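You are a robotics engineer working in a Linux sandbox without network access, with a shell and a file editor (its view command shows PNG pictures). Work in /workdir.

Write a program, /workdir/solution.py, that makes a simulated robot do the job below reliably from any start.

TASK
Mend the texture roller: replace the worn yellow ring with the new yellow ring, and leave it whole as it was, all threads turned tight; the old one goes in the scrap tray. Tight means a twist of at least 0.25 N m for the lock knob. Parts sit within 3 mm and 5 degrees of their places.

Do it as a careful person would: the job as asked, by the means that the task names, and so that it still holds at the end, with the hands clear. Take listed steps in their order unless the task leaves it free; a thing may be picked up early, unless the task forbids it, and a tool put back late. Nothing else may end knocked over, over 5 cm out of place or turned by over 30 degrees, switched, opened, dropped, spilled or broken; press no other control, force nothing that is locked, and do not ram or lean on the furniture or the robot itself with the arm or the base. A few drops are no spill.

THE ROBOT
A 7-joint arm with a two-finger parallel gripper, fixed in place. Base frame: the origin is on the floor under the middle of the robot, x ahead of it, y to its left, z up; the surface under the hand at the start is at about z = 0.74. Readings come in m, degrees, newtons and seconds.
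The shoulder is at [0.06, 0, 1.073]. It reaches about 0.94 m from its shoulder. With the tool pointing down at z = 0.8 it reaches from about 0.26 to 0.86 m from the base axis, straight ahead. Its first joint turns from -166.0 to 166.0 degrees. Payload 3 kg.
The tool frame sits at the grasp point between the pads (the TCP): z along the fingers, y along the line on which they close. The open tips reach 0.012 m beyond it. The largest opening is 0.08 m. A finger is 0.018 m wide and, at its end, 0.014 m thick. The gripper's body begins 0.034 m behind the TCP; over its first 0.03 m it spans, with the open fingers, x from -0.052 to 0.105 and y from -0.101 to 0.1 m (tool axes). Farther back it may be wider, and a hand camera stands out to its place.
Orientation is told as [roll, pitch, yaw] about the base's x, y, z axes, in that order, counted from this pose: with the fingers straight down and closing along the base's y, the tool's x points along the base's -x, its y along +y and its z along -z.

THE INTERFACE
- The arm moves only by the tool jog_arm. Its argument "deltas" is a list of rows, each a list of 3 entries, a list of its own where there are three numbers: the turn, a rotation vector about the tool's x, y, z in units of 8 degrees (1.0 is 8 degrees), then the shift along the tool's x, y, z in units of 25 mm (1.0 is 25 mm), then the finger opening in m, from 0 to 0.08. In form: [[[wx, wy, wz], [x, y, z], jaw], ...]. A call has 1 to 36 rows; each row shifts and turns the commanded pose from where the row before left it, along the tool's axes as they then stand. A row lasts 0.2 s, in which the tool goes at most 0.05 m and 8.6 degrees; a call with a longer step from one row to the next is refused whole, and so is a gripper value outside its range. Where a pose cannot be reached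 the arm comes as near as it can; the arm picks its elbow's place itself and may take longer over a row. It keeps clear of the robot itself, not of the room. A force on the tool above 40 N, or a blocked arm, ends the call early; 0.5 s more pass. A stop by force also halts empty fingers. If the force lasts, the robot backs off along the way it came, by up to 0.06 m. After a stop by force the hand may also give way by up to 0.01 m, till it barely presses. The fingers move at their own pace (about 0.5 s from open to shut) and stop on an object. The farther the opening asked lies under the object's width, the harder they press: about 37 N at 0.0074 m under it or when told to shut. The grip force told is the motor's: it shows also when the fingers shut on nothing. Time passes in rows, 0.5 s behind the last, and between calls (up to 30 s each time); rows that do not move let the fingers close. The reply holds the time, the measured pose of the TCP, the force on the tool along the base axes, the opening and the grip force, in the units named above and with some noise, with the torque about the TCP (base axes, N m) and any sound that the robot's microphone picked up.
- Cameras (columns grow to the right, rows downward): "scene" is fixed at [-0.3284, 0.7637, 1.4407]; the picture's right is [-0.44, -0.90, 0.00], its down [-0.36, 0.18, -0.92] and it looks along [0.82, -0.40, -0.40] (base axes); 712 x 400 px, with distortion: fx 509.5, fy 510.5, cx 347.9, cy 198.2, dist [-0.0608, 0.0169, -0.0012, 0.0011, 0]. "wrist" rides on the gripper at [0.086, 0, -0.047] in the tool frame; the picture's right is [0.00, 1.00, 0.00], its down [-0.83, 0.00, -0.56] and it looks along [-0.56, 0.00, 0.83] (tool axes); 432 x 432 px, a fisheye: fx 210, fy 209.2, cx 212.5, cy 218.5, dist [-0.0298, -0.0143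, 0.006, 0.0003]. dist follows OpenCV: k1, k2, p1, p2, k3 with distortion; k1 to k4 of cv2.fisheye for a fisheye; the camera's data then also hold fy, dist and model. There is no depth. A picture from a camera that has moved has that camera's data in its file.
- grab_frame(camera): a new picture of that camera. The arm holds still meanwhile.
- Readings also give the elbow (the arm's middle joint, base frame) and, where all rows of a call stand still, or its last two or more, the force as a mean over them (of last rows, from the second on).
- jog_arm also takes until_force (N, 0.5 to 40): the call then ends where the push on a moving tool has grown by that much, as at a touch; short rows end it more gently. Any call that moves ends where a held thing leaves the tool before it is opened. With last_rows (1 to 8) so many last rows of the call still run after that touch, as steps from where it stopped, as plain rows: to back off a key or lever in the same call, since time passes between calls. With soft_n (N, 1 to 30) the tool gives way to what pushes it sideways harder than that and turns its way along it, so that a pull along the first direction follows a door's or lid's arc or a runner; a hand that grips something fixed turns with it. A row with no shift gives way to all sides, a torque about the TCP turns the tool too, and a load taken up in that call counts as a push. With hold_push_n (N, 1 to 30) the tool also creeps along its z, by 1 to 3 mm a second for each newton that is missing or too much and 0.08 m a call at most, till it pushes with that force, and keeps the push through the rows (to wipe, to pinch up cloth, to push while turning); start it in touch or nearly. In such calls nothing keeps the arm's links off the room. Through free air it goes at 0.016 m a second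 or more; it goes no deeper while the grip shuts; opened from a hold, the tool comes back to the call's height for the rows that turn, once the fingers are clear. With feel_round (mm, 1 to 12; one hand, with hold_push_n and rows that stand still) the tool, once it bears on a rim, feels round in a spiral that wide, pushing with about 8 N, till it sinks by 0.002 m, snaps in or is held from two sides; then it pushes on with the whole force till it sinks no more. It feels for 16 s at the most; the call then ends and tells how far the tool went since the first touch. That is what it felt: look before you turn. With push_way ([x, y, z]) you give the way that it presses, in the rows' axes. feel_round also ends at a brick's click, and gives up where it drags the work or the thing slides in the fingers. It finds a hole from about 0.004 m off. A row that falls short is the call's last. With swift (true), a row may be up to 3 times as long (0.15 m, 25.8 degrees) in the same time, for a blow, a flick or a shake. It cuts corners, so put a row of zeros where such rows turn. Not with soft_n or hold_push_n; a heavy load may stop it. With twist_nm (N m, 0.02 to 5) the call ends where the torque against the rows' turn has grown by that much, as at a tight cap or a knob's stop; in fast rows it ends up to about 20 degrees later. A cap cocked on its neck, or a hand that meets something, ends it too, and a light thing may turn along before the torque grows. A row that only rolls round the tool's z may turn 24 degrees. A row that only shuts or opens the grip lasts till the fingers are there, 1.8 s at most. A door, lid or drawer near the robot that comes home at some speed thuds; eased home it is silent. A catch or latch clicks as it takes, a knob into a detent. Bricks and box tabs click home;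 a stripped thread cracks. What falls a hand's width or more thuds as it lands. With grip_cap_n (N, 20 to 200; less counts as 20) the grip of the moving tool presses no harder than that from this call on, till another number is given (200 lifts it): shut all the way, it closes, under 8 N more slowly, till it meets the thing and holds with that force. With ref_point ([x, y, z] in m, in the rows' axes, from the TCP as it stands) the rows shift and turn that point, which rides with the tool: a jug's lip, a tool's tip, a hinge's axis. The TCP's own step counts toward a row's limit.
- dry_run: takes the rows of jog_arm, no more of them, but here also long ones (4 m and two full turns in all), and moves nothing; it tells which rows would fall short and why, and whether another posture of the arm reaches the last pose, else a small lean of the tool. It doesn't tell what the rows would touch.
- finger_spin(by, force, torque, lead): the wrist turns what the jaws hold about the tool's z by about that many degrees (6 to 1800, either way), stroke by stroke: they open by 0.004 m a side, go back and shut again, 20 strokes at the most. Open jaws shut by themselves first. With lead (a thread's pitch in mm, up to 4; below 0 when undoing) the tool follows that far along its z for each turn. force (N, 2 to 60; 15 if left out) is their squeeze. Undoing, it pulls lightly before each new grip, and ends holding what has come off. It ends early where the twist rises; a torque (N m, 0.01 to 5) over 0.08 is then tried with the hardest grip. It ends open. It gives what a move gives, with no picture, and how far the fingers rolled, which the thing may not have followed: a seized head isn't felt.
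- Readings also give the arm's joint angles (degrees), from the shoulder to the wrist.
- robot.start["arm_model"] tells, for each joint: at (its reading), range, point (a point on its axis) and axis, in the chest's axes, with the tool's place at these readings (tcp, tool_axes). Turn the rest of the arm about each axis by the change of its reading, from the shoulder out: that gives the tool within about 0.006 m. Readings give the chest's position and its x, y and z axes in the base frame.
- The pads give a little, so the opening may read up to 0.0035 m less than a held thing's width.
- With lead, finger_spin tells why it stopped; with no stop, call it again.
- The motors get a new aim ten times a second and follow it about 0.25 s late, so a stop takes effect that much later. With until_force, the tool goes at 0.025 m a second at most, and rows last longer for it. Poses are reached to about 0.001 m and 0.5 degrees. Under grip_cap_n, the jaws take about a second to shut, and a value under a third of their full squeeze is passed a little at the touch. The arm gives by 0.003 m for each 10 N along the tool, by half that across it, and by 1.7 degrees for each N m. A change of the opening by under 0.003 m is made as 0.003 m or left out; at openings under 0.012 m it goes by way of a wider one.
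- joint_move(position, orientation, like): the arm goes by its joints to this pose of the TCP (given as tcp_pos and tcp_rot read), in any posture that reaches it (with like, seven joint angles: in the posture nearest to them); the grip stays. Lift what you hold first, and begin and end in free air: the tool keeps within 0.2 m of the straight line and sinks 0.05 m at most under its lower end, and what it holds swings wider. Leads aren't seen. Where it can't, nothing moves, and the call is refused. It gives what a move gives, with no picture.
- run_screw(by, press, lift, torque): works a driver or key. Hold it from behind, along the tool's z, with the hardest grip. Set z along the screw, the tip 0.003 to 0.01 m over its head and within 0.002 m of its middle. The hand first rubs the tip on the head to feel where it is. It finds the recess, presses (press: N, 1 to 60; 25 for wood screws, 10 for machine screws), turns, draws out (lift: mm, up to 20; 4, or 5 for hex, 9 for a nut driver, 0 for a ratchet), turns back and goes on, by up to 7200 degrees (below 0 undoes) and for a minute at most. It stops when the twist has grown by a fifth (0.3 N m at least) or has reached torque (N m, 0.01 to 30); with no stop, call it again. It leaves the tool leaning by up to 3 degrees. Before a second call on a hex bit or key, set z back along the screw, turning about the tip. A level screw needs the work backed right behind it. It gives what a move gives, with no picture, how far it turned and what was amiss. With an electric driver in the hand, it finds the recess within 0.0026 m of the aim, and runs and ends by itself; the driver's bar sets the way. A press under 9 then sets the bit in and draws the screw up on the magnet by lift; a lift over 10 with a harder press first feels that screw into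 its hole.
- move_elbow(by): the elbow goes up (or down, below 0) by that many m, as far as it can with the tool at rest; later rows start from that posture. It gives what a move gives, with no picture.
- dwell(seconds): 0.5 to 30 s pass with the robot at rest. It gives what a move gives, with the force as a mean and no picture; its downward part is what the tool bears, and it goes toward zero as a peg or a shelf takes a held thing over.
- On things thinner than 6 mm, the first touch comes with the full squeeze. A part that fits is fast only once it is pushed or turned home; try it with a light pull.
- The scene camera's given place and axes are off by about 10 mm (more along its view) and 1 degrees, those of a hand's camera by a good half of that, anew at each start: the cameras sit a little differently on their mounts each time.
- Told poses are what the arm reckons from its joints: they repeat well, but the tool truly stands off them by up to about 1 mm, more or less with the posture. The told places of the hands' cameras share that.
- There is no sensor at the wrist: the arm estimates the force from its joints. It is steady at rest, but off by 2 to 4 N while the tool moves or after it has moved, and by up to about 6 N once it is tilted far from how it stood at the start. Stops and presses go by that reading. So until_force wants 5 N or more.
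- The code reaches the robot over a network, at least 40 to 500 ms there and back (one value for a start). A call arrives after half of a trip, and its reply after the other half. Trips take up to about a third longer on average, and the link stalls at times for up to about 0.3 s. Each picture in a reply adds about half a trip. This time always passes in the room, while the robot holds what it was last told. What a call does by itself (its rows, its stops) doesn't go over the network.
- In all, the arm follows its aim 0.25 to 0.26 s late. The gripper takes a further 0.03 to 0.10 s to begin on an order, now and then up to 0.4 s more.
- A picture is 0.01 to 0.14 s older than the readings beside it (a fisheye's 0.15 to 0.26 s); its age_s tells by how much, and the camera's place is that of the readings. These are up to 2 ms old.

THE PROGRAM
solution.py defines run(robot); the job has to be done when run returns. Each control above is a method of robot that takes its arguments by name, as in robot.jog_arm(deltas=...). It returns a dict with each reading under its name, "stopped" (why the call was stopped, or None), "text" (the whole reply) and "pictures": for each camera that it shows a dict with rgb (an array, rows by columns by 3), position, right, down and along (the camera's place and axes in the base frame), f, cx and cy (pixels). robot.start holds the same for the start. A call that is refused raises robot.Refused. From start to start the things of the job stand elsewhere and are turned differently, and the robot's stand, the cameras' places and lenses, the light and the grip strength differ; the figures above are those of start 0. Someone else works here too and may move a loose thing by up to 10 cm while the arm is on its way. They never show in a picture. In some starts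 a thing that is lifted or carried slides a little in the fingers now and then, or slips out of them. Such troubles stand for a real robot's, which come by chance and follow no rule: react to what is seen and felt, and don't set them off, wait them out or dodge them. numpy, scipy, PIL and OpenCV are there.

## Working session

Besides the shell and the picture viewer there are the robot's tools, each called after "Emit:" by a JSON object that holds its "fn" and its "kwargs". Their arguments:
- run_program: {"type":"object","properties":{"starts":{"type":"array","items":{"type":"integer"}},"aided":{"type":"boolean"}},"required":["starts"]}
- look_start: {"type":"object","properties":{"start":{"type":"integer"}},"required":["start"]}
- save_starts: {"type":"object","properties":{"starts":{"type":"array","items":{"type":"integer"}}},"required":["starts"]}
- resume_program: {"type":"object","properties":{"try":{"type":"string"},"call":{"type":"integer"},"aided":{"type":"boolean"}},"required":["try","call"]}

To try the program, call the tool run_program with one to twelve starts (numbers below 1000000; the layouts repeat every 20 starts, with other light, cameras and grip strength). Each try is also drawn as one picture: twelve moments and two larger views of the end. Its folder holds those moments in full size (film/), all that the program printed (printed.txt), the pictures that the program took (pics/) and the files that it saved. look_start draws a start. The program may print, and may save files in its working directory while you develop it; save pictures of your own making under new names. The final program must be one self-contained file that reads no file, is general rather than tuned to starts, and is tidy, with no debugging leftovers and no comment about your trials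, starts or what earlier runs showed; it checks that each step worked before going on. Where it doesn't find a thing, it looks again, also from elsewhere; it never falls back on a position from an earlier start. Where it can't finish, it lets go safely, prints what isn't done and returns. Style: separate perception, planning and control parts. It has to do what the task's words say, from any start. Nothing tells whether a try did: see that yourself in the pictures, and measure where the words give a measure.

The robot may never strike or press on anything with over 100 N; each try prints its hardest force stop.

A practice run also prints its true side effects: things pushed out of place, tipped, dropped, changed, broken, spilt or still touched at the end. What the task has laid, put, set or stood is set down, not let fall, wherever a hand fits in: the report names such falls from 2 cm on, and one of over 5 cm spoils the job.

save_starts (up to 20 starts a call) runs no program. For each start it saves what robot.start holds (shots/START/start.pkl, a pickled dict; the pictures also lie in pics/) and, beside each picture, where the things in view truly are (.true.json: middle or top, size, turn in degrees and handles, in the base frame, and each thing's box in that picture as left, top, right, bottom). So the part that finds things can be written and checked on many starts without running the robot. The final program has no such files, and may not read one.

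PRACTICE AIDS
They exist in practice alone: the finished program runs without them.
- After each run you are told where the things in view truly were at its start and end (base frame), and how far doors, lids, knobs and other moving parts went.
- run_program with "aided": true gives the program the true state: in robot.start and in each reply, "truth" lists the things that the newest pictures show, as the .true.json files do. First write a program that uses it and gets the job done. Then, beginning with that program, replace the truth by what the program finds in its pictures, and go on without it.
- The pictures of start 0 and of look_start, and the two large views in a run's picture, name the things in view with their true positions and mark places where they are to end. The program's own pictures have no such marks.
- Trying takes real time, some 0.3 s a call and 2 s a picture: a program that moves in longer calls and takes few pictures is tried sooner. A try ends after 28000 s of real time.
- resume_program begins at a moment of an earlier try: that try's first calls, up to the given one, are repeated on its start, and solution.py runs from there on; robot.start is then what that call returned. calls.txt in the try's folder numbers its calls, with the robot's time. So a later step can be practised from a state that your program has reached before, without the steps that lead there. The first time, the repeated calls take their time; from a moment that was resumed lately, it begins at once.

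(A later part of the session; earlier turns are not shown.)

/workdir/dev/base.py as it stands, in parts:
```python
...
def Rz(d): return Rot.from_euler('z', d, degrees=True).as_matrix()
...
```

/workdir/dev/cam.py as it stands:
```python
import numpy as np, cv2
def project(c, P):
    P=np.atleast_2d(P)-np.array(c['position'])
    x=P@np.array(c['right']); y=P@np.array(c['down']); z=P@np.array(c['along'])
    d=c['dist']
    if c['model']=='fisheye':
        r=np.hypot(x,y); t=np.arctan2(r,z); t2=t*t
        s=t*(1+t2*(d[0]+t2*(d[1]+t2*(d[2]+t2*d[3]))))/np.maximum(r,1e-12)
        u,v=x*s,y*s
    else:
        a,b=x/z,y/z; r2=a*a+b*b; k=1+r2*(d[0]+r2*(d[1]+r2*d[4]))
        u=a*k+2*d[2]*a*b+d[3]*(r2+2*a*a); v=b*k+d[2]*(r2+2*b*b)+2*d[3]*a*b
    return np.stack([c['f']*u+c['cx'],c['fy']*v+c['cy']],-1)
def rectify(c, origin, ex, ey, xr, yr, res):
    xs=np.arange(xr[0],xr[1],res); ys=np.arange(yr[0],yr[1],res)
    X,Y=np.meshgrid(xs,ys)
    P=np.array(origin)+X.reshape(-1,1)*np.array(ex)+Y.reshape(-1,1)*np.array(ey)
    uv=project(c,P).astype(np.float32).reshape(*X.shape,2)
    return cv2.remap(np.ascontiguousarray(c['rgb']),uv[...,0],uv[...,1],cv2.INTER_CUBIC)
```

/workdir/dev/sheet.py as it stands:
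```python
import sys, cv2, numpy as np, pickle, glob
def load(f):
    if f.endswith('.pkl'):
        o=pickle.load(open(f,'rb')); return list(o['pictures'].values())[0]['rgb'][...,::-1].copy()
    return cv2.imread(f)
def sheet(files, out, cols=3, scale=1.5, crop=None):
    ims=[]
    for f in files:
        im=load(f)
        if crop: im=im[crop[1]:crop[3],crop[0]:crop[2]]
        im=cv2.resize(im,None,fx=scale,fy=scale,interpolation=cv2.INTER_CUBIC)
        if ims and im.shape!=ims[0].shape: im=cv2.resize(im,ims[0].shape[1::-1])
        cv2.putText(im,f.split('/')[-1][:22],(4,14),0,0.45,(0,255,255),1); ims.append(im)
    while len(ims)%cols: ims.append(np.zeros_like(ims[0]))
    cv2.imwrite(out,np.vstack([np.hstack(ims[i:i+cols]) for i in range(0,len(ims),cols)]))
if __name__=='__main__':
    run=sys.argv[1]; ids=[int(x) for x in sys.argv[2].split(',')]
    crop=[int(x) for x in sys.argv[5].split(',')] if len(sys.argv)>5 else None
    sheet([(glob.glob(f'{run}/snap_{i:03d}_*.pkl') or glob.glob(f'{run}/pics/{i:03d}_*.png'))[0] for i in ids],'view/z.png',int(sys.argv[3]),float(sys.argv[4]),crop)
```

Emit:
{"fn": "resume_program", "kwargs": {"try": "runs/003_start9", "call": 32, "aided": true}}

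```text
start 9: the program ran to its end; ended at 461 s after 146 calls; force stops 0; side effects: none; picture: runs/005_start9/film.png
truly, at the start (base frame, m): red ring middle [0.569, 0.428, 0.776], turned -45.0 degrees; white spacer middle [0.569, 0.428, 0.79], turned -45.0 degrees; new yellow ring middle [0.683, 0.363, 0.75], turned 106.0 degrees; white spacer middle [0.569, 0.428, 0.819], turned -45.0 degrees; green ring middle [0.569, 0.428, 0.834], turned -45.0 degrees; white spacer middle [0.569, 0.428, 0.848], turned -45.0 degrees; red ring middle [0.569, 0.428, 0.863], turned -45.0 degrees; end flange middle [0.569, 0.428, 0.878], turned -45.0 degrees; lock knob middle [0.569, 0.428, 0.893], turned -45.0 degrees; worn yellow ring middle [0.569, 0.428, 0.805], turned -45.0 degrees; scrap tray top [0.4, 0.64, 0.744], turned -45.0 degrees
truly, at the end (base frame, m): red ring middle [0.569, 0.428, 0.776], turned -45.0 degrees; white spacer middle [0.569, 0.428, 0.79], turned -45.0 degrees; new yellow ring middle [0.683, 0.363, 0.75], turned 106.0 degrees; white spacer middle [0.565, 0.119, 0.744], turned -48.0 degrees; green ring middle [0.545, 0.262, 0.768], turned -86.0 degrees; white spacer middle [0.606, 0.283, 0.744], turned -45.0 degrees; red ring middle [0.649, 0.146, 0.75], turned -52.0 degrees; end flange middle [0.712, 0.182, 0.745], turned -49.0 degrees; lock knob middle [0.375, 0.396, 0.75], turned 28.0 degrees; worn yellow ring middle [0.569, 0.428, 0.805], turned -45.0 degrees; scrap tray top [0.4, 0.64, 0.744], turned -45.0 degrees; leaflet middle [0.757, 0.664, 0.873], turned -55.0 degrees; scrap tray middle [0.4, 0.64, 0.757], turned -45.0 degrees
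, -1.4] q [-22.0, 17.9, 33.5, 154.3, 0.7, -32.6, -194.2] None
grip 0.075 0.0755 0.2 [0.1, 1.1, -1.6] [0.5668, 0.118, 0.9062] None
go [0.5668 0.118  0.9262] -> [0.5668, 0.1179, 0.9261] [0.1, 46.0, -160.1] err 0.1mm 0.19deg F [-0.9, 1.3, -2.9] q [-24.0, 14.8, 34.8, 155.4, -2.2, -32.8, -191.1] None
go [0.565  0.1177 0.93  ] -> [0.5658, 0.1172, 0.9312] [0.1, 46.1, -160.0] err 1.5mm 0.14deg F [-0.2, 1.1, -2.7] q [-24.8, 13.6, 35.3, 155.7, -3.4, -32.1, -189.9] None
    [('red ri', [0.569, 0.428, 0.776], -45.0, 0), ('white ', [0.569, 0.428, 0.79], -45.0, 0), ('white ', [0.565, 0.119, 0.744], -48.0, 0), ('green ', [0.545, 0.262, 0.768], -86.0, 90), ('white ', [0.606, 0.283, 0.744], -45.0, 0), ('red ri', [0.649, 0.146, 0.75], -52.0, 0), ('end fl', [0.712, 0.182, 0.745], -49.0, 0), ('worn y', [0.569, 0.428, 0.805], -45.0, 0)]
go [0.5664 0.4268 0.93  ] -> [0.5649, 0.4268, 0.9314] [-0.3, 46.1, -160.2] err 2.0mm 0.23deg F [0.3, 0.0, -2.3] q [80.2, 32.6, -32.2, 124.0, 42.1, -14.4, -186.4] None
go [0.5664 0.4268 0.8138] -> [0.5661, 0.4262, 0.8135] [-0.3, 46.1, -160.2] err 0.7mm 0.23deg F [0.7, 0.2, 0.5] q [65.3, 46.6, -17.4, 119.2, 31.4, -26.3, -175.9] None
probe down
go [0.5664 0.4268 0.7938] -> [0.5666, 0.4269, 0.7948] [0.4, 45.8, -159.6] err 1.0mm 0.36deg F [0.6, 1.9, 0.4] q [65.2, 49.4, -17.3, 117.5, 31.1, -26.8, -174.9] None
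go [0.5664 0.4268 0.8138] -> [0.566, 0.427, 0.8123] [0.4, 45.9, -159.6] err 1.6mm 0.32deg F [0.2, 0.2, -3.7] q [66.5, 46.9, -18.6, 119.0, 31.4, -25.6, -175.4] None
probe fwd
go [0.5852 0.4336 0.8138] -> [0.5755, 0.4296, 0.8143] [-0.3, 46.2, -160.2] err 10.5mm 0.29deg F [-1.3, 0.7, -1.1] q [65.4, 47.4, -18.5, 117.6, 30.3, -25.1, -174.9] stopped in row 8: the force on the tool changed by as much as was asked; the commanded pose now lies on the row's line, as far along as the tool got
go [0.5664 0.4268 0.8138] -> [0.5665, 0.4277, 0.814] [0.3, 46.1, -160.2] err 1.0mm 0.48deg F [0.2, 0.9, -1.8] q [67.2, 47.0, -19.3, 118.9, 31.7, -25.3, -174.8] None
probe back
go [0.5476 0.4199 0.8138] -> [0.548, 0.4195, 0.8132] [-0.2, 46.1, -160.2] err 0.9mm 0.18deg F [0.5, 2.1, -1.2] q [67.3, 45.3, -18.2, 122.9, 30.9, -28.0, -173.9] None
go [0.5664 0.4268 0.8138] -> [0.5661, 0.4266, 0.8134] [-0.1, 46.0, -160.2] err 0.5mm 0.15deg F [-1.4, 0.4, -1.4] q [66.7, 46.8, -19.1, 119.4, 30.2, -25.8, -173.8] None
go [0.5664 0.4268 0.93  ] -> [0.5661, 0.427, 0.9297] [-0.1, 45.7, -159.8] err 0.5mm 0.41deg F [0.2, 2.0, -3.6] q [81.3, 33.0, -34.8, 125.0, 33.7, -13.7, -178.4] None
```

```bash
cd /workdir; d=$(ls -d runs/* | tail -1); echo $d; cat $d/printed.txt | sed -e 's/stopped in row \([0-9]*\): the force.*/STOP \1/' -e 's/ q \[.*\] / /' -e 's/^go \[[^]]*\] ->//' | cut -c1-260
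```

```text
runs/005_start9
 [0.45, 0.3498, 1.0001] [-0.3, 0.4, -74.4] err 0.2mm 0.22deg F [0.4, 1.7, -2.1] None
t: 228.7; tcp_pos: [0.5668, 0.4262, 0.9596]; tcp_rot: [0.0, 46.0, -160.1]; ft_force: [0.8, 2.5, -1.8]; ft_torque: [-0.37, 0.01, -0.06]; width: 0.0797; finger_force: 0.1 [88.5, 31.0, -44.8, 127.0, 21.5, -10.2, -166.6]
[0, 0, 0] 229.7 [0.5667, 0.4264, 0.9597] [0.0, 46.0, -160.1] [0.4, 2.6, -2.0]
[0, 0, 0] 230.8 [0.5667, 0.4263, 0.9597] [0.0, 46.0, -160.1] [0.4, 2.6, -2.0]
[10, 0, 0] 231.8 [0.5765, 0.4269, 0.9598] [0.0, 45.9, -160.1] [-0.8, 0.5, -3.2]
[-10, 0, 0] 232.8 [0.5666, 0.4266, 0.96] [0.0, 46.0, -160.1] [0.2, 1.7, -2.2]
[10, 0, 0] 233.8 [0.5765, 0.4267, 0.9603] [0.0, 45.9, -160.0] [-3.0, 2.1, -1.2]
[-10, 0, 0] 234.8 [0.5667, 0.4267, 0.9598] [0.0, 46.0, -160.2] [1.3, 1.0, -2.4]
[0.3, 0, 0] 235.8 [0.5669, 0.4267, 0.9597] [0.0, 46.0, -160.1] [0.4, 0.7, -1.8]
[0.3, 0, 0] 236.8 [0.5669, 0.4267, 0.9597] [0.0, 46.0, -160.1] [0.5, 0.6, -1.8]
[0.3, 0, 0] 237.8 [0.5682, 0.4267, 0.9597] [0.0, 46.0, -160.1] [0.4, 0.9, -1.6]
[-0.3, 0, 0] 238.8 [0.5682, 0.4267, 0.9597] [0.0, 46.0, -160.1] [0.3, 0.8, -1.6]
[-0.3, 0, 0] 239.8 [0.567, 0.4267, 0.9597] [0.0, 46.0, -160.1] [1.2, 0.7, -1.3]
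[-0.3, 0, 0] 240.8 [0.567, 0.4267, 0.9597] [0.0, 46.0, -160.1] [1.1, 0.6, -1.4]
[0, 0, 10] 241.8 [0.567, 0.4266, 0.9695] [0.0, 46.0, -160.1] [-0.1, 1.3, -1.5]
[0, 0, -10] 242.8 [0.5668, 0.4268, 0.9599] [0.0, 46.0, -160.1] [-0.6, -0.6, 0.3]
[0, 0.3, 0] 243.9 [0.5668, 0.4268, 0.9601] [0.0, 46.0, -160.1] [-0.7, -0.5, 0.1]
[0, 0.3, 0] 244.9 [0.5667, 0.4279, 0.9601] [0.0, 46.0, -160.1] [-0.8, -1.3, -0.8]
[0, -0.3, 0] 245.9 [0.5664, 0.4269, 0.9598] [0.0, 46.0, -160.1] [-1.1, -0.4, -1.2]
[0, -0.3, 0] 246.9 [0.5665, 0.4269, 0.9599] [0.0, 46.0, -160.1] [-1.0, -0.6, -1.1]
 [0.5671, 0.4266, 0.9301] [0.0, 46.1, -160.2] err 0.7mm 0.22deg F [-1.0, 0.5, -0.8] None
 [0.5659, 0.4266, 0.8893] [0.1, 46.0, -159.6] err 0.5mm 0.34deg F [0.6, 0.7, -0.7] None
 [0.5672, 0.4264, 0.8895] [0.0, 45.9, -160.2] err 0.9mm 0.22deg F [1.2, 0.5, -0.8] None
grip 0.0 0.047 38.2 [1.7, 1.1, -1.5] [0.567, 0.4268, 0.8891] None
 [0.5657, 0.4267, 0.9217] [0.0, 45.9, -160.1] err 0.8mm 0.14deg F [0.2, 1.3, -5.0] None
    [('red ri', [0.569, 0.428, 0.776], -45.0, 0), ('white ', [0.569, 0.428, 0.79], -45.0, 0), ('white ', [0.569, 0.428, 0.819], -45.0, 0), ('green ', [0.569, 0.428, 0.834], -45.0, 0), ('white ', [0.569, 0.428, 0.848], -45.0, 0), ('red ri', [0.569, 0.428, 0.863
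 [0.5666, 0.4264, 0.8892] [0.0, 46.0, -159.7] err 2.9mm 0.30deg F [0.8, 0.5, 0.3] STOP 8
 [0.5663, 0.4275, 0.9215] [0.0, 45.9, -160.2] err 0.8mm 0.22deg F [0.0, 1.2, -4.5] None
 [0.7149, 0.1725, 0.9212] [-0.1, 45.9, -160.1] err 0.6mm 0.13deg F [0.0, 1.5, -3.0] None
 [0.7169, 0.1722, 0.8183] [0.2, 46.1, -159.8] err 48.3mm 0.18deg F [0.2, 1.2, -2.5] stopped in row 5: the held thing left the tool; the commanded pose is now the measured one
 [0.7149, 0.1708, 0.7644] [0.1, 46.1, -159.9] err 19.5mm 0.12deg F [-0.5, 0.2, -1.9] STOP 31
grip 0.075 0.0749 0.0 [-1.0, 0.5, -2.6] [0.714, 0.1711, 0.7643] None
 [0.714, 0.1712, 0.7842] [0.1, 46.1, -159.9] err 0.1mm 0.12deg F [-0.9, 1.0, -2.5] None
 [0.7158, 0.1716, 0.9299] [0.1, 46.1, -159.9] err 0.9mm 0.12deg F [-0.8, 1.1, -1.3] None
    [('red ri', [0.569, 0.428, 0.776], -45.0, 0), ('white ', [0.569, 0.428, 0.79], -45.0, 0), ('white ', [0.569, 0.428, 0.819], -45.0, 0), ('green ', [0.569, 0.428, 0.834], -45.0, 0), ('white ', [0.569, 0.428, 0.848], -45.0, 0), ('red ri', [0.569, 0.428, 0.863
 [0.5661, 0.4264, 0.9305] [-0.3, 45.7, -160.0] err 0.7mm 0.42deg F [0.7, 0.7, -1.1] None
 [0.5655, 0.4272, 0.8726] [-0.1, 46.2, -160.0] err 1.3mm 0.22deg F [1.0, 0.8, -2.1] None
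 [0.5667, 0.427, 0.8711] [0.0, 46.1, -160.5] err 0.8mm 0.51deg F [1.4, 2.7, -2.5] None
grip 0.0 0.0541 39.1 [2.0, 2.5, -2.3] [0.5663, 0.4263, 0.8718] None
 [0.5668, 0.4269, 0.9242] [-0.1, 46.1, -159.9] err 0.6mm 0.21deg F [0.7, 1.5, -3.0] None
    [('red ri', [0.569, 0.428, 0.776], -45.0, 0), ('white ', [0.569, 0.428, 0.79], -45.0, 0), ('white ', [0.569, 0.428, 0.819], -45.0, 0), ('green ', [0.569, 0.428, 0.834], -45.0, 0), ('white ', [0.569, 0.428, 0.848], -45.0, 0), ('red ri', [0.57, 0.429, 0.915]
 [0.567, 0.4263, 0.8717] [-0.2, 45.7, -160.0] err 3.0mm 0.36deg F [-0.9, 1.4, 1.4] STOP 12
 [0.5662, 0.4281, 0.9236] [0.2, 45.8, -160.1] err 1.4mm 0.34deg F [-1.1, 0.3, -3.1] None
 [0.6407, 0.1452, 0.9241] [0.3, 46.1, -159.5] err 0.7mm 0.37deg F [-0.2, 2.4, -2.0] None
 [0.6411, 0.1453, 0.8712] [0.4, 46.0, -159.6] err 101.2mm 0.30deg F [-0.1, 1.1, -1.4] None
 [0.643, 0.1454, 0.8526] [-0.1, 45.0, -159.9] err 107.6mm 1.02deg F [0.5, 0.6, -1.0] None
grip 0.075 0.0752 0.1 [0.5, 0.7, -0.6] [0.6431, 0.1453, 0.8528] None
 [0.6432, 0.1447, 0.8722] [-0.6, 45.6, -160.3] err 0.9mm 0.59deg F [0.2, 0.4, -2.2] None
 [0.6398, 0.1459, 0.9307] [0.3, 46.2, -159.7] err 1.2mm 0.30deg F [1.1, 0.6, -2.0] None
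    [('red ri', [0.569, 0.428, 0.776], -45.0, 0), ('white ', [0.569, 0.428, 0.79], -45.0, 0), ('white ', [0.569, 0.428, 0.819], -45.0, 0), ('green ', [0.569, 0.428, 0.834], -45.0, 0), ('white ', [0.569, 0.428, 0.848], -45.0, 0), ('red ri', [0.649, 0.146, 0.75]
 [0.5668, 0.4268, 0.9304] [0.1, 46.1, -159.8] err 0.6mm 0.18deg F [0.3, 0.5, -2.1] None
 [0.5661, 0.4269, 0.8597] [0.1, 46.1, -159.7] err 0.7mm 0.26deg F [1.4, 0.5, 0.3] None
 [0.5663, 0.4266, 0.8606] [-0.1, 45.6, -160.4] err 0.3mm 0.52deg F [0.6, 0.3, -1.6] None
grip 0.0 0.0384 38.7 [0.4, 0.4, -1.4] [0.5664, 0.4263, 0.8604] None
 [0.5666, 0.4265, 0.9226] [-0.3, 46.0, -160.6] err 1.3mm 0.44deg F [-0.1, 0.6, -4.7] None
    [('red ri', [0.569, 0.428, 0.776], -45.0, 0), ('white ', [0.569, 0.428, 0.79], -45.0, 0), ('white ', [0.569, 0.428, 0.819], -45.0, 0), ('green ', [0.569, 0.428, 0.834], -45.0, 0), ('white ', [0.569, 0.429, 0.91], -45.0, 0), ('red ri', [0.649, 0.146, 0.75],
 [0.5664, 0.4261, 0.8604] [-0.3, 46.0, -160.1] err 3.2mm 0.24deg F [-0.7, 0.5, 0.5] STOP 14
 [0.5661, 0.4272, 0.9208] [0.2, 46.2, -159.5] err 0.7mm 0.43deg F [0.3, -0.7, -4.0] None
 [0.6011, 0.2804, 0.9201] [0.2, 45.9, -160.1] err 1.0mm 0.30deg F [0.4, 1.0, -1.0] None
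 [0.6017, 0.28, 0.8556] [0.2, 45.9, -160.1] err 85.6mm 0.30deg F [-0.2, 2.2, -2.3] None
 [0.6036, 0.2812, 0.8424] [0.6, 45.2, -159.9] err 97.4mm 0.96deg F [0.2, 1.1, -2.5] None
grip 0.075 0.0746 0.1 [0.3, 1.1, -2.2] [0.6035, 0.2812, 0.8424] None
 [0.6031, 0.2815, 0.8617] [0.2, 45.8, -159.6] err 0.9mm 0.35deg F [-0.2, 1.3, -3.0] None
 [0.6008, 0.2794, 0.9303] [-0.4, 46.2, -160.3] err 1.1mm 0.34deg F [-0.3, 1.8, -2.0] None
    [('red ri', [0.569, 0.428, 0.776], -45.0, 0), ('white ', [0.569, 0.428, 0.79], -45.0, 0), ('white ', [0.569, 0.428, 0.819], -45.0, 0), ('green ', [0.569, 0.428, 0.834], -45.0, 0), ('white ', [0.606, 0.283, 0.744], -45.0, 0), ('red ri', [0.649, 0.146, 0.75]
 [0.5681, 0.4269, 0.9295] [0.2, 45.9, -160.0] err 1.8mm 0.22deg F [0.1, 0.4, -1.9] None
 [0.5667, 0.4268, 0.8431] [0.1, 46.0, -159.9] err 0.4mm 0.07deg F [2.5, 0.0, -0.7] None
 [0.5666, 0.4267, 0.8431] [0.1, 45.9, -159.9] err 0.4mm 0.13deg F [2.3, 0.1, -0.7] None
grip 0.0 0.0541 39.1 [1.2, 0.1, -1.5] [0.5666, 0.4263, 0.8429] None
 [0.5664, 0.4266, 0.9235] [0.2, 45.9, -160.0] err 0.4mm 0.22deg F [-2.6, 1.6, -3.9] None
    [('red ri', [0.569, 0.428, 0.776], -45.0, 0), ('white ', [0.569, 0.428, 0.79], -45.0, 0), ('white ', [0.569, 0.428, 0.819], -45.0, 0), ('green ', [0.569, 0.428, 0.914], -45.0, 0), ('white ', [0.606, 0.283, 0.744], -45.0, 0), ('red ri', [0.649, 0.146, 0.75]
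 [0.5665, 0.4263, 0.8432] [0.4, 46.4, -159.4] err 3.4mm 0.58deg F [-0.1, 0.3, -0.5] STOP 17
 [0.5661, 0.4264, 0.9233] [0.2, 46.1, -159.8] err 0.7mm 0.18deg F [1.0, 1.8, -4.2] None
 [0.5266, 0.2526, 0.924] [-0.6, 45.8, -160.3] err 0.7mm 0.48deg F [0.3, 3.1, -1.6] None
 [0.5267, 0.2535, 0.911] [0.2, 45.5, -159.8] err 141.0mm 0.52deg F [0.0, 1.9, -1.1] None
 [0.5302, 0.2589, 0.8571] [1.6, 41.5, -160.0] err 112.3mm 4.78deg F [0.0, 0.9, -2.4] None
grip 0.075 0.0749 0.0 [-0.6, 0.3, -1.8] [0.5302, 0.2584, 0.857] None
 [0.5303, 0.2585, 0.8588] [1.7, 41.6, -160.0] err 18.2mm 4.72deg F [-0.9, 0.5, -2.6] None
 [0.527, 0.2515, 0.9306] [-0.1, 46.3, -160.1] err 1.4mm 0.31deg F [-0.2, 1.8, -2.7] None
    [('red ri', [0.569, 0.428, 0.776], -45.0, 0), ('white ', [0.569, 0.428, 0.79], -45.0, 0), ('white ', [0.569, 0.428, 0.819], -45.0, 0), ('green ', [0.545, 0.262, 0.768], -86.0, 90), ('white ', [0.606, 0.283, 0.744], -45.0, 0), ('red ri', [0.649, 0.146, 0.75
 [0.5649, 0.4286, 0.9291] [-0.1, 46.0, -160.3] err 2.5mm 0.24deg F [0.6, 1.2, -2.7] None
 [0.5667, 0.4262, 0.8321] [-0.1, 46.0, -159.8] err 1.0mm 0.28deg F [0.1, 0.6, 0.1] None
 [0.5666, 0.4262, 0.8311] [-0.1, 46.0, -159.8] err 0.6mm 0.28deg F [0.1, 1.1, -0.5] None
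grip 0.0 0.0384 39.1 [0.0, 1.4, -0.6] [0.5667, 0.4262, 0.8314] None
 [0.566, 0.4263, 0.9213] [-0.1, 46.0, -160.2] err 0.6mm 0.15deg F [-0.7, 0.5, -2.4] None
    [('red ri', [0.569, 0.428, 0.776], -45.0, 0), ('white ', [0.569, 0.428, 0.79], -45.0, 0), ('white ', [0.569, 0.428, 0.909], -46.0, 0), ('green ', [0.545, 0.262, 0.768], -86.0, 90), ('white ', [0.606, 0.283, 0.744], -45.0, 0), ('red ri', [0.649, 0.146, 0.75
 [0.5667, 0.4263, 0.8312] [0.0, 46.1, -160.2] err 2.9mm 0.22deg F [-1.0, 0.5, 0.8] STOP 19
 [0.5659, 0.4267, 0.921] [0.0, 46.0, -159.7] err 0.6mm 0.30deg F [0.4, 1.6, -3.1] None
 [0.5654, 0.1177, 0.9229] [-0.1, 45.7, -160.2] err 1.9mm 0.33deg F [-0.8, 3.2, -1.4] None
 [0.5651, 0.1186, 0.9205] [-0.1, 45.7, -160.2] err 150.5mm 0.33deg F [-0.6, 0.9, -0.5] None
 [0.5667, 0.1183, 0.9062] [-0.1, 44.1, -160.2] err 161.2mm 1.91deg F [0.1, 1.7, -1.4] None
grip 0.075 0.0755 0.2 [0.1, 1.1, -1.6] [0.5668, 0.118, 0.9062] None
 [0.5668, 0.1179, 0.9261] [0.1, 46.0, -160.1] err 0.1mm 0.19deg F [-0.9, 1.3, -2.9] None
 [0.5658, 0.1172, 0.9312] [0.1, 46.1, -160.0] err 1.5mm 0.14deg F [-0.2, 1.1, -2.7] None
    [('red ri', [0.569, 0.428, 0.776], -45.0, 0), ('white ', [0.569, 0.428, 0.79], -45.0, 0), ('white ', [0.565, 0.119, 0.744], -48.0, 0), ('green ', [0.545, 0.262, 0.768], -86.0, 90), ('white ', [0.606, 0.283, 0.744], -45.0, 0), ('red ri', [0.649, 0.146, 0.75
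 [0.5649, 0.4268, 0.9314] [-0.3, 46.1, -160.2] err 2.0mm 0.23deg F [0.3, 0.0, -2.3] None
 [0.5661, 0.4262, 0.8135] [-0.3, 46.1, -160.2] err 0.7mm 0.23deg F [0.7, 0.2, 0.5] None
probe down
 [0.5666, 0.4269, 0.7948] [0.4, 45.8, -159.6] err 1.0mm 0.36deg F [0.6, 1.9, 0.4] None
 [0.566, 0.427, 0.8123] [0.4, 45.9, -159.6] err 1.6mm 0.32deg F [0.2, 0.2, -3.7] None
probe fwd
 [0.5755, 0.4296, 0.8143] [-0.3, 46.2, -160.2] err 10.5mm 0.29deg F [-1.3, 0.7, -1.1] STOP 8
 [0.5665, 0.4277, 0.814] [0.3, 46.1, -160.2] err 1.0mm 0.48deg F [0.2, 0.9, -1.8] None
probe back
 [0.548, 0.4195, 0.8132] [-0.2, 46.1, -160.2] err 0.9mm 0.18deg F [0.5, 2.1, -1.2] None
 [0.5661, 0.4266, 0.8134] [-0.1, 46.0, -160.2] err 0.5mm 0.15deg F [-1.4, 0.4, -1.4] None
 [0.5661, 0.427, 0.9297] [-0.1, 45.7, -159.8] err 0.5mm 0.41deg F [0.2, 2.0, -3.6] None
```

```bash
cd /workdir; python3 dev/sheet.py runs/005_start9 1,3,4,6,7,9,12,20,27,28,36,42 4 1.15
```

```text
(no output)
```

View /workdir/view/z.png

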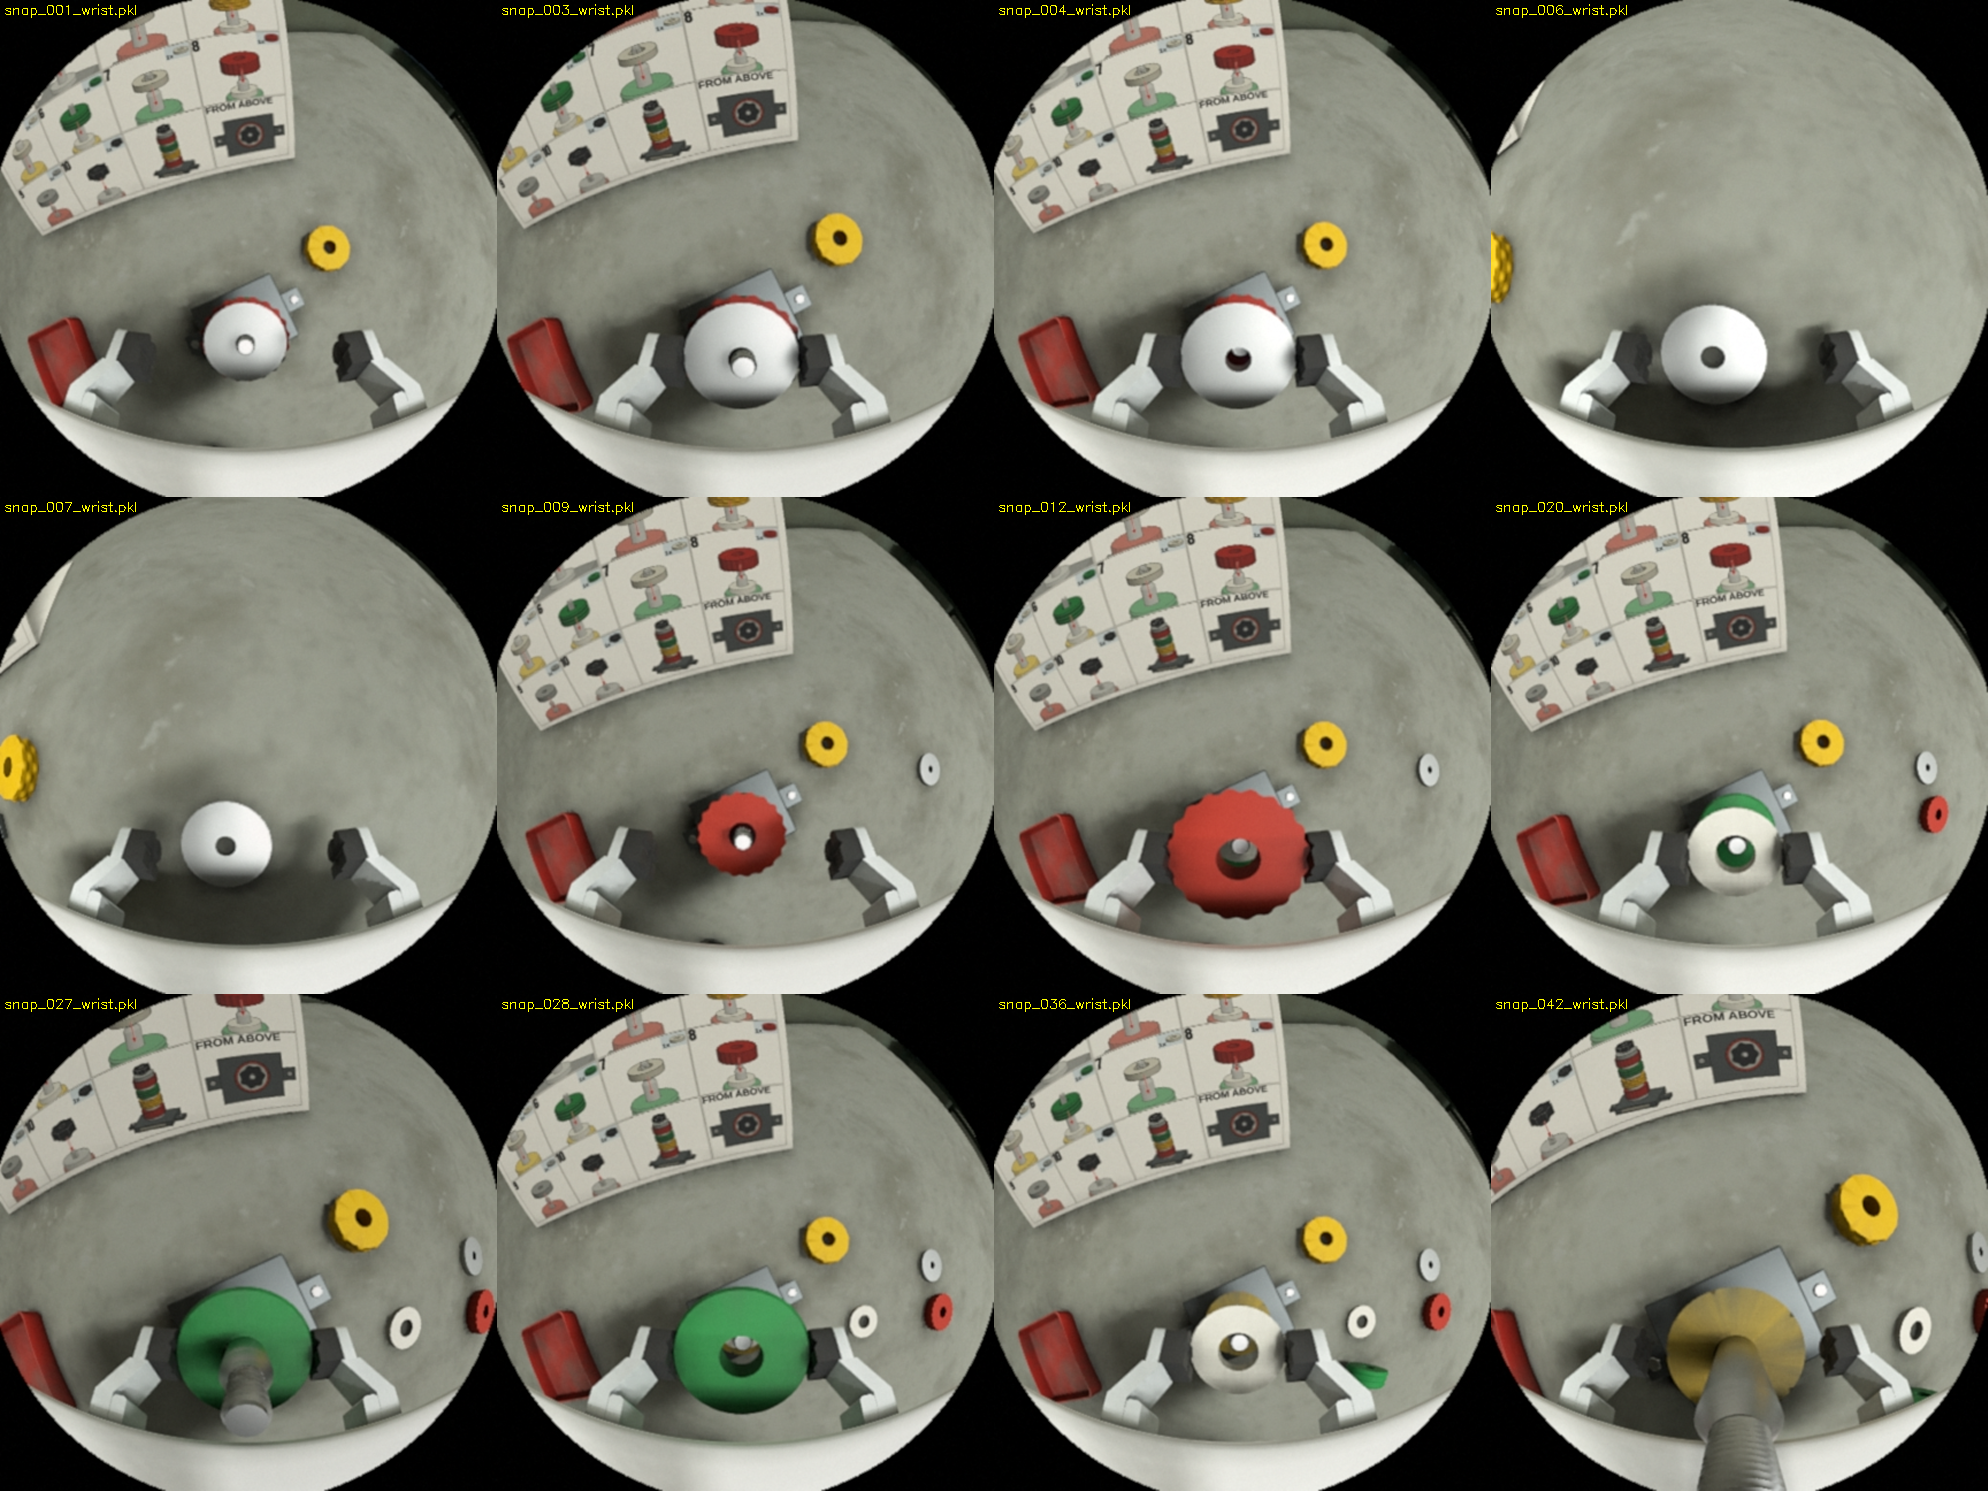

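```bash
cd /workdir; cat > dev/t_ortho.py <<'EOF'
import sys,json; sys.path.insert(0,'dev')
from cam import *; from base import *
c=pickle.load(open('runs/005_start9/snap_041_wrist.pkl','rb'))['pictures']['wrist']
k=np.array([0.5692,0.4278,0.74]); F=Rz(-45)
a=rectify(c,k+[0,0,0.014],F[:,0],-F[:,1],(-0.1,0.1),(-0.1,0.1),0.0003)
c=pickle.load(open('runs/002_start9/snap_003_wrist.pkl','rb'))['pictures']['wrist']
b=rectify(c,k+[0,0,0.014],F[:,0],-F[:,1],(-0.1,0.1),(-0.1,0.1),0.0003)
st=pickle.load(open('shots/18/start.pkl','rb')); F=Rz(-90)
d=rectify(st['pictures']['wrist'],[0.655,0.05,0.74],F[:,0],-F[:,1],(-0.8,0.8),(-0.6,0.5),0.0016)
d=cv2.resize(d,(int(d.shape[1]*667/d.shape[0]),667)); s=667/1.1
for x in np.arange(-0.8,0.81,0.1): cv2.line(d,(int((x+0.8)*s),0),(int((x+0.8)*s),8),(255,255,0),1)
for y in np.arange(-0.6,0.51,0.1): cv2.line(d,(0,int((y+0.6)*s)),(8,int((y+0.6)*s)),(255,255,0),1)
cv2.circle(d,(int(.8*s),int(.6*s)),int(.25*s),(0,255,255),1)
cv2.imwrite('view/z.png',np.hstack([b[:667],d])[...,::-1])
g=c['rgb'].max(2); print([(r,(g[218,:]>12).nonzero()[0][[0,-1]],(g[r,:]>12).nonzero()[0][[0,-1]]) for r in (0,10,100)])
EOF
python3 dev/t_ortho.py
```

```text
[(0, array([  0, 431]), array([162, 263])), (10, array([  0, 431]), array([129, 296])), (100, array([  0, 431]), array([ 21, 404]))]
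```

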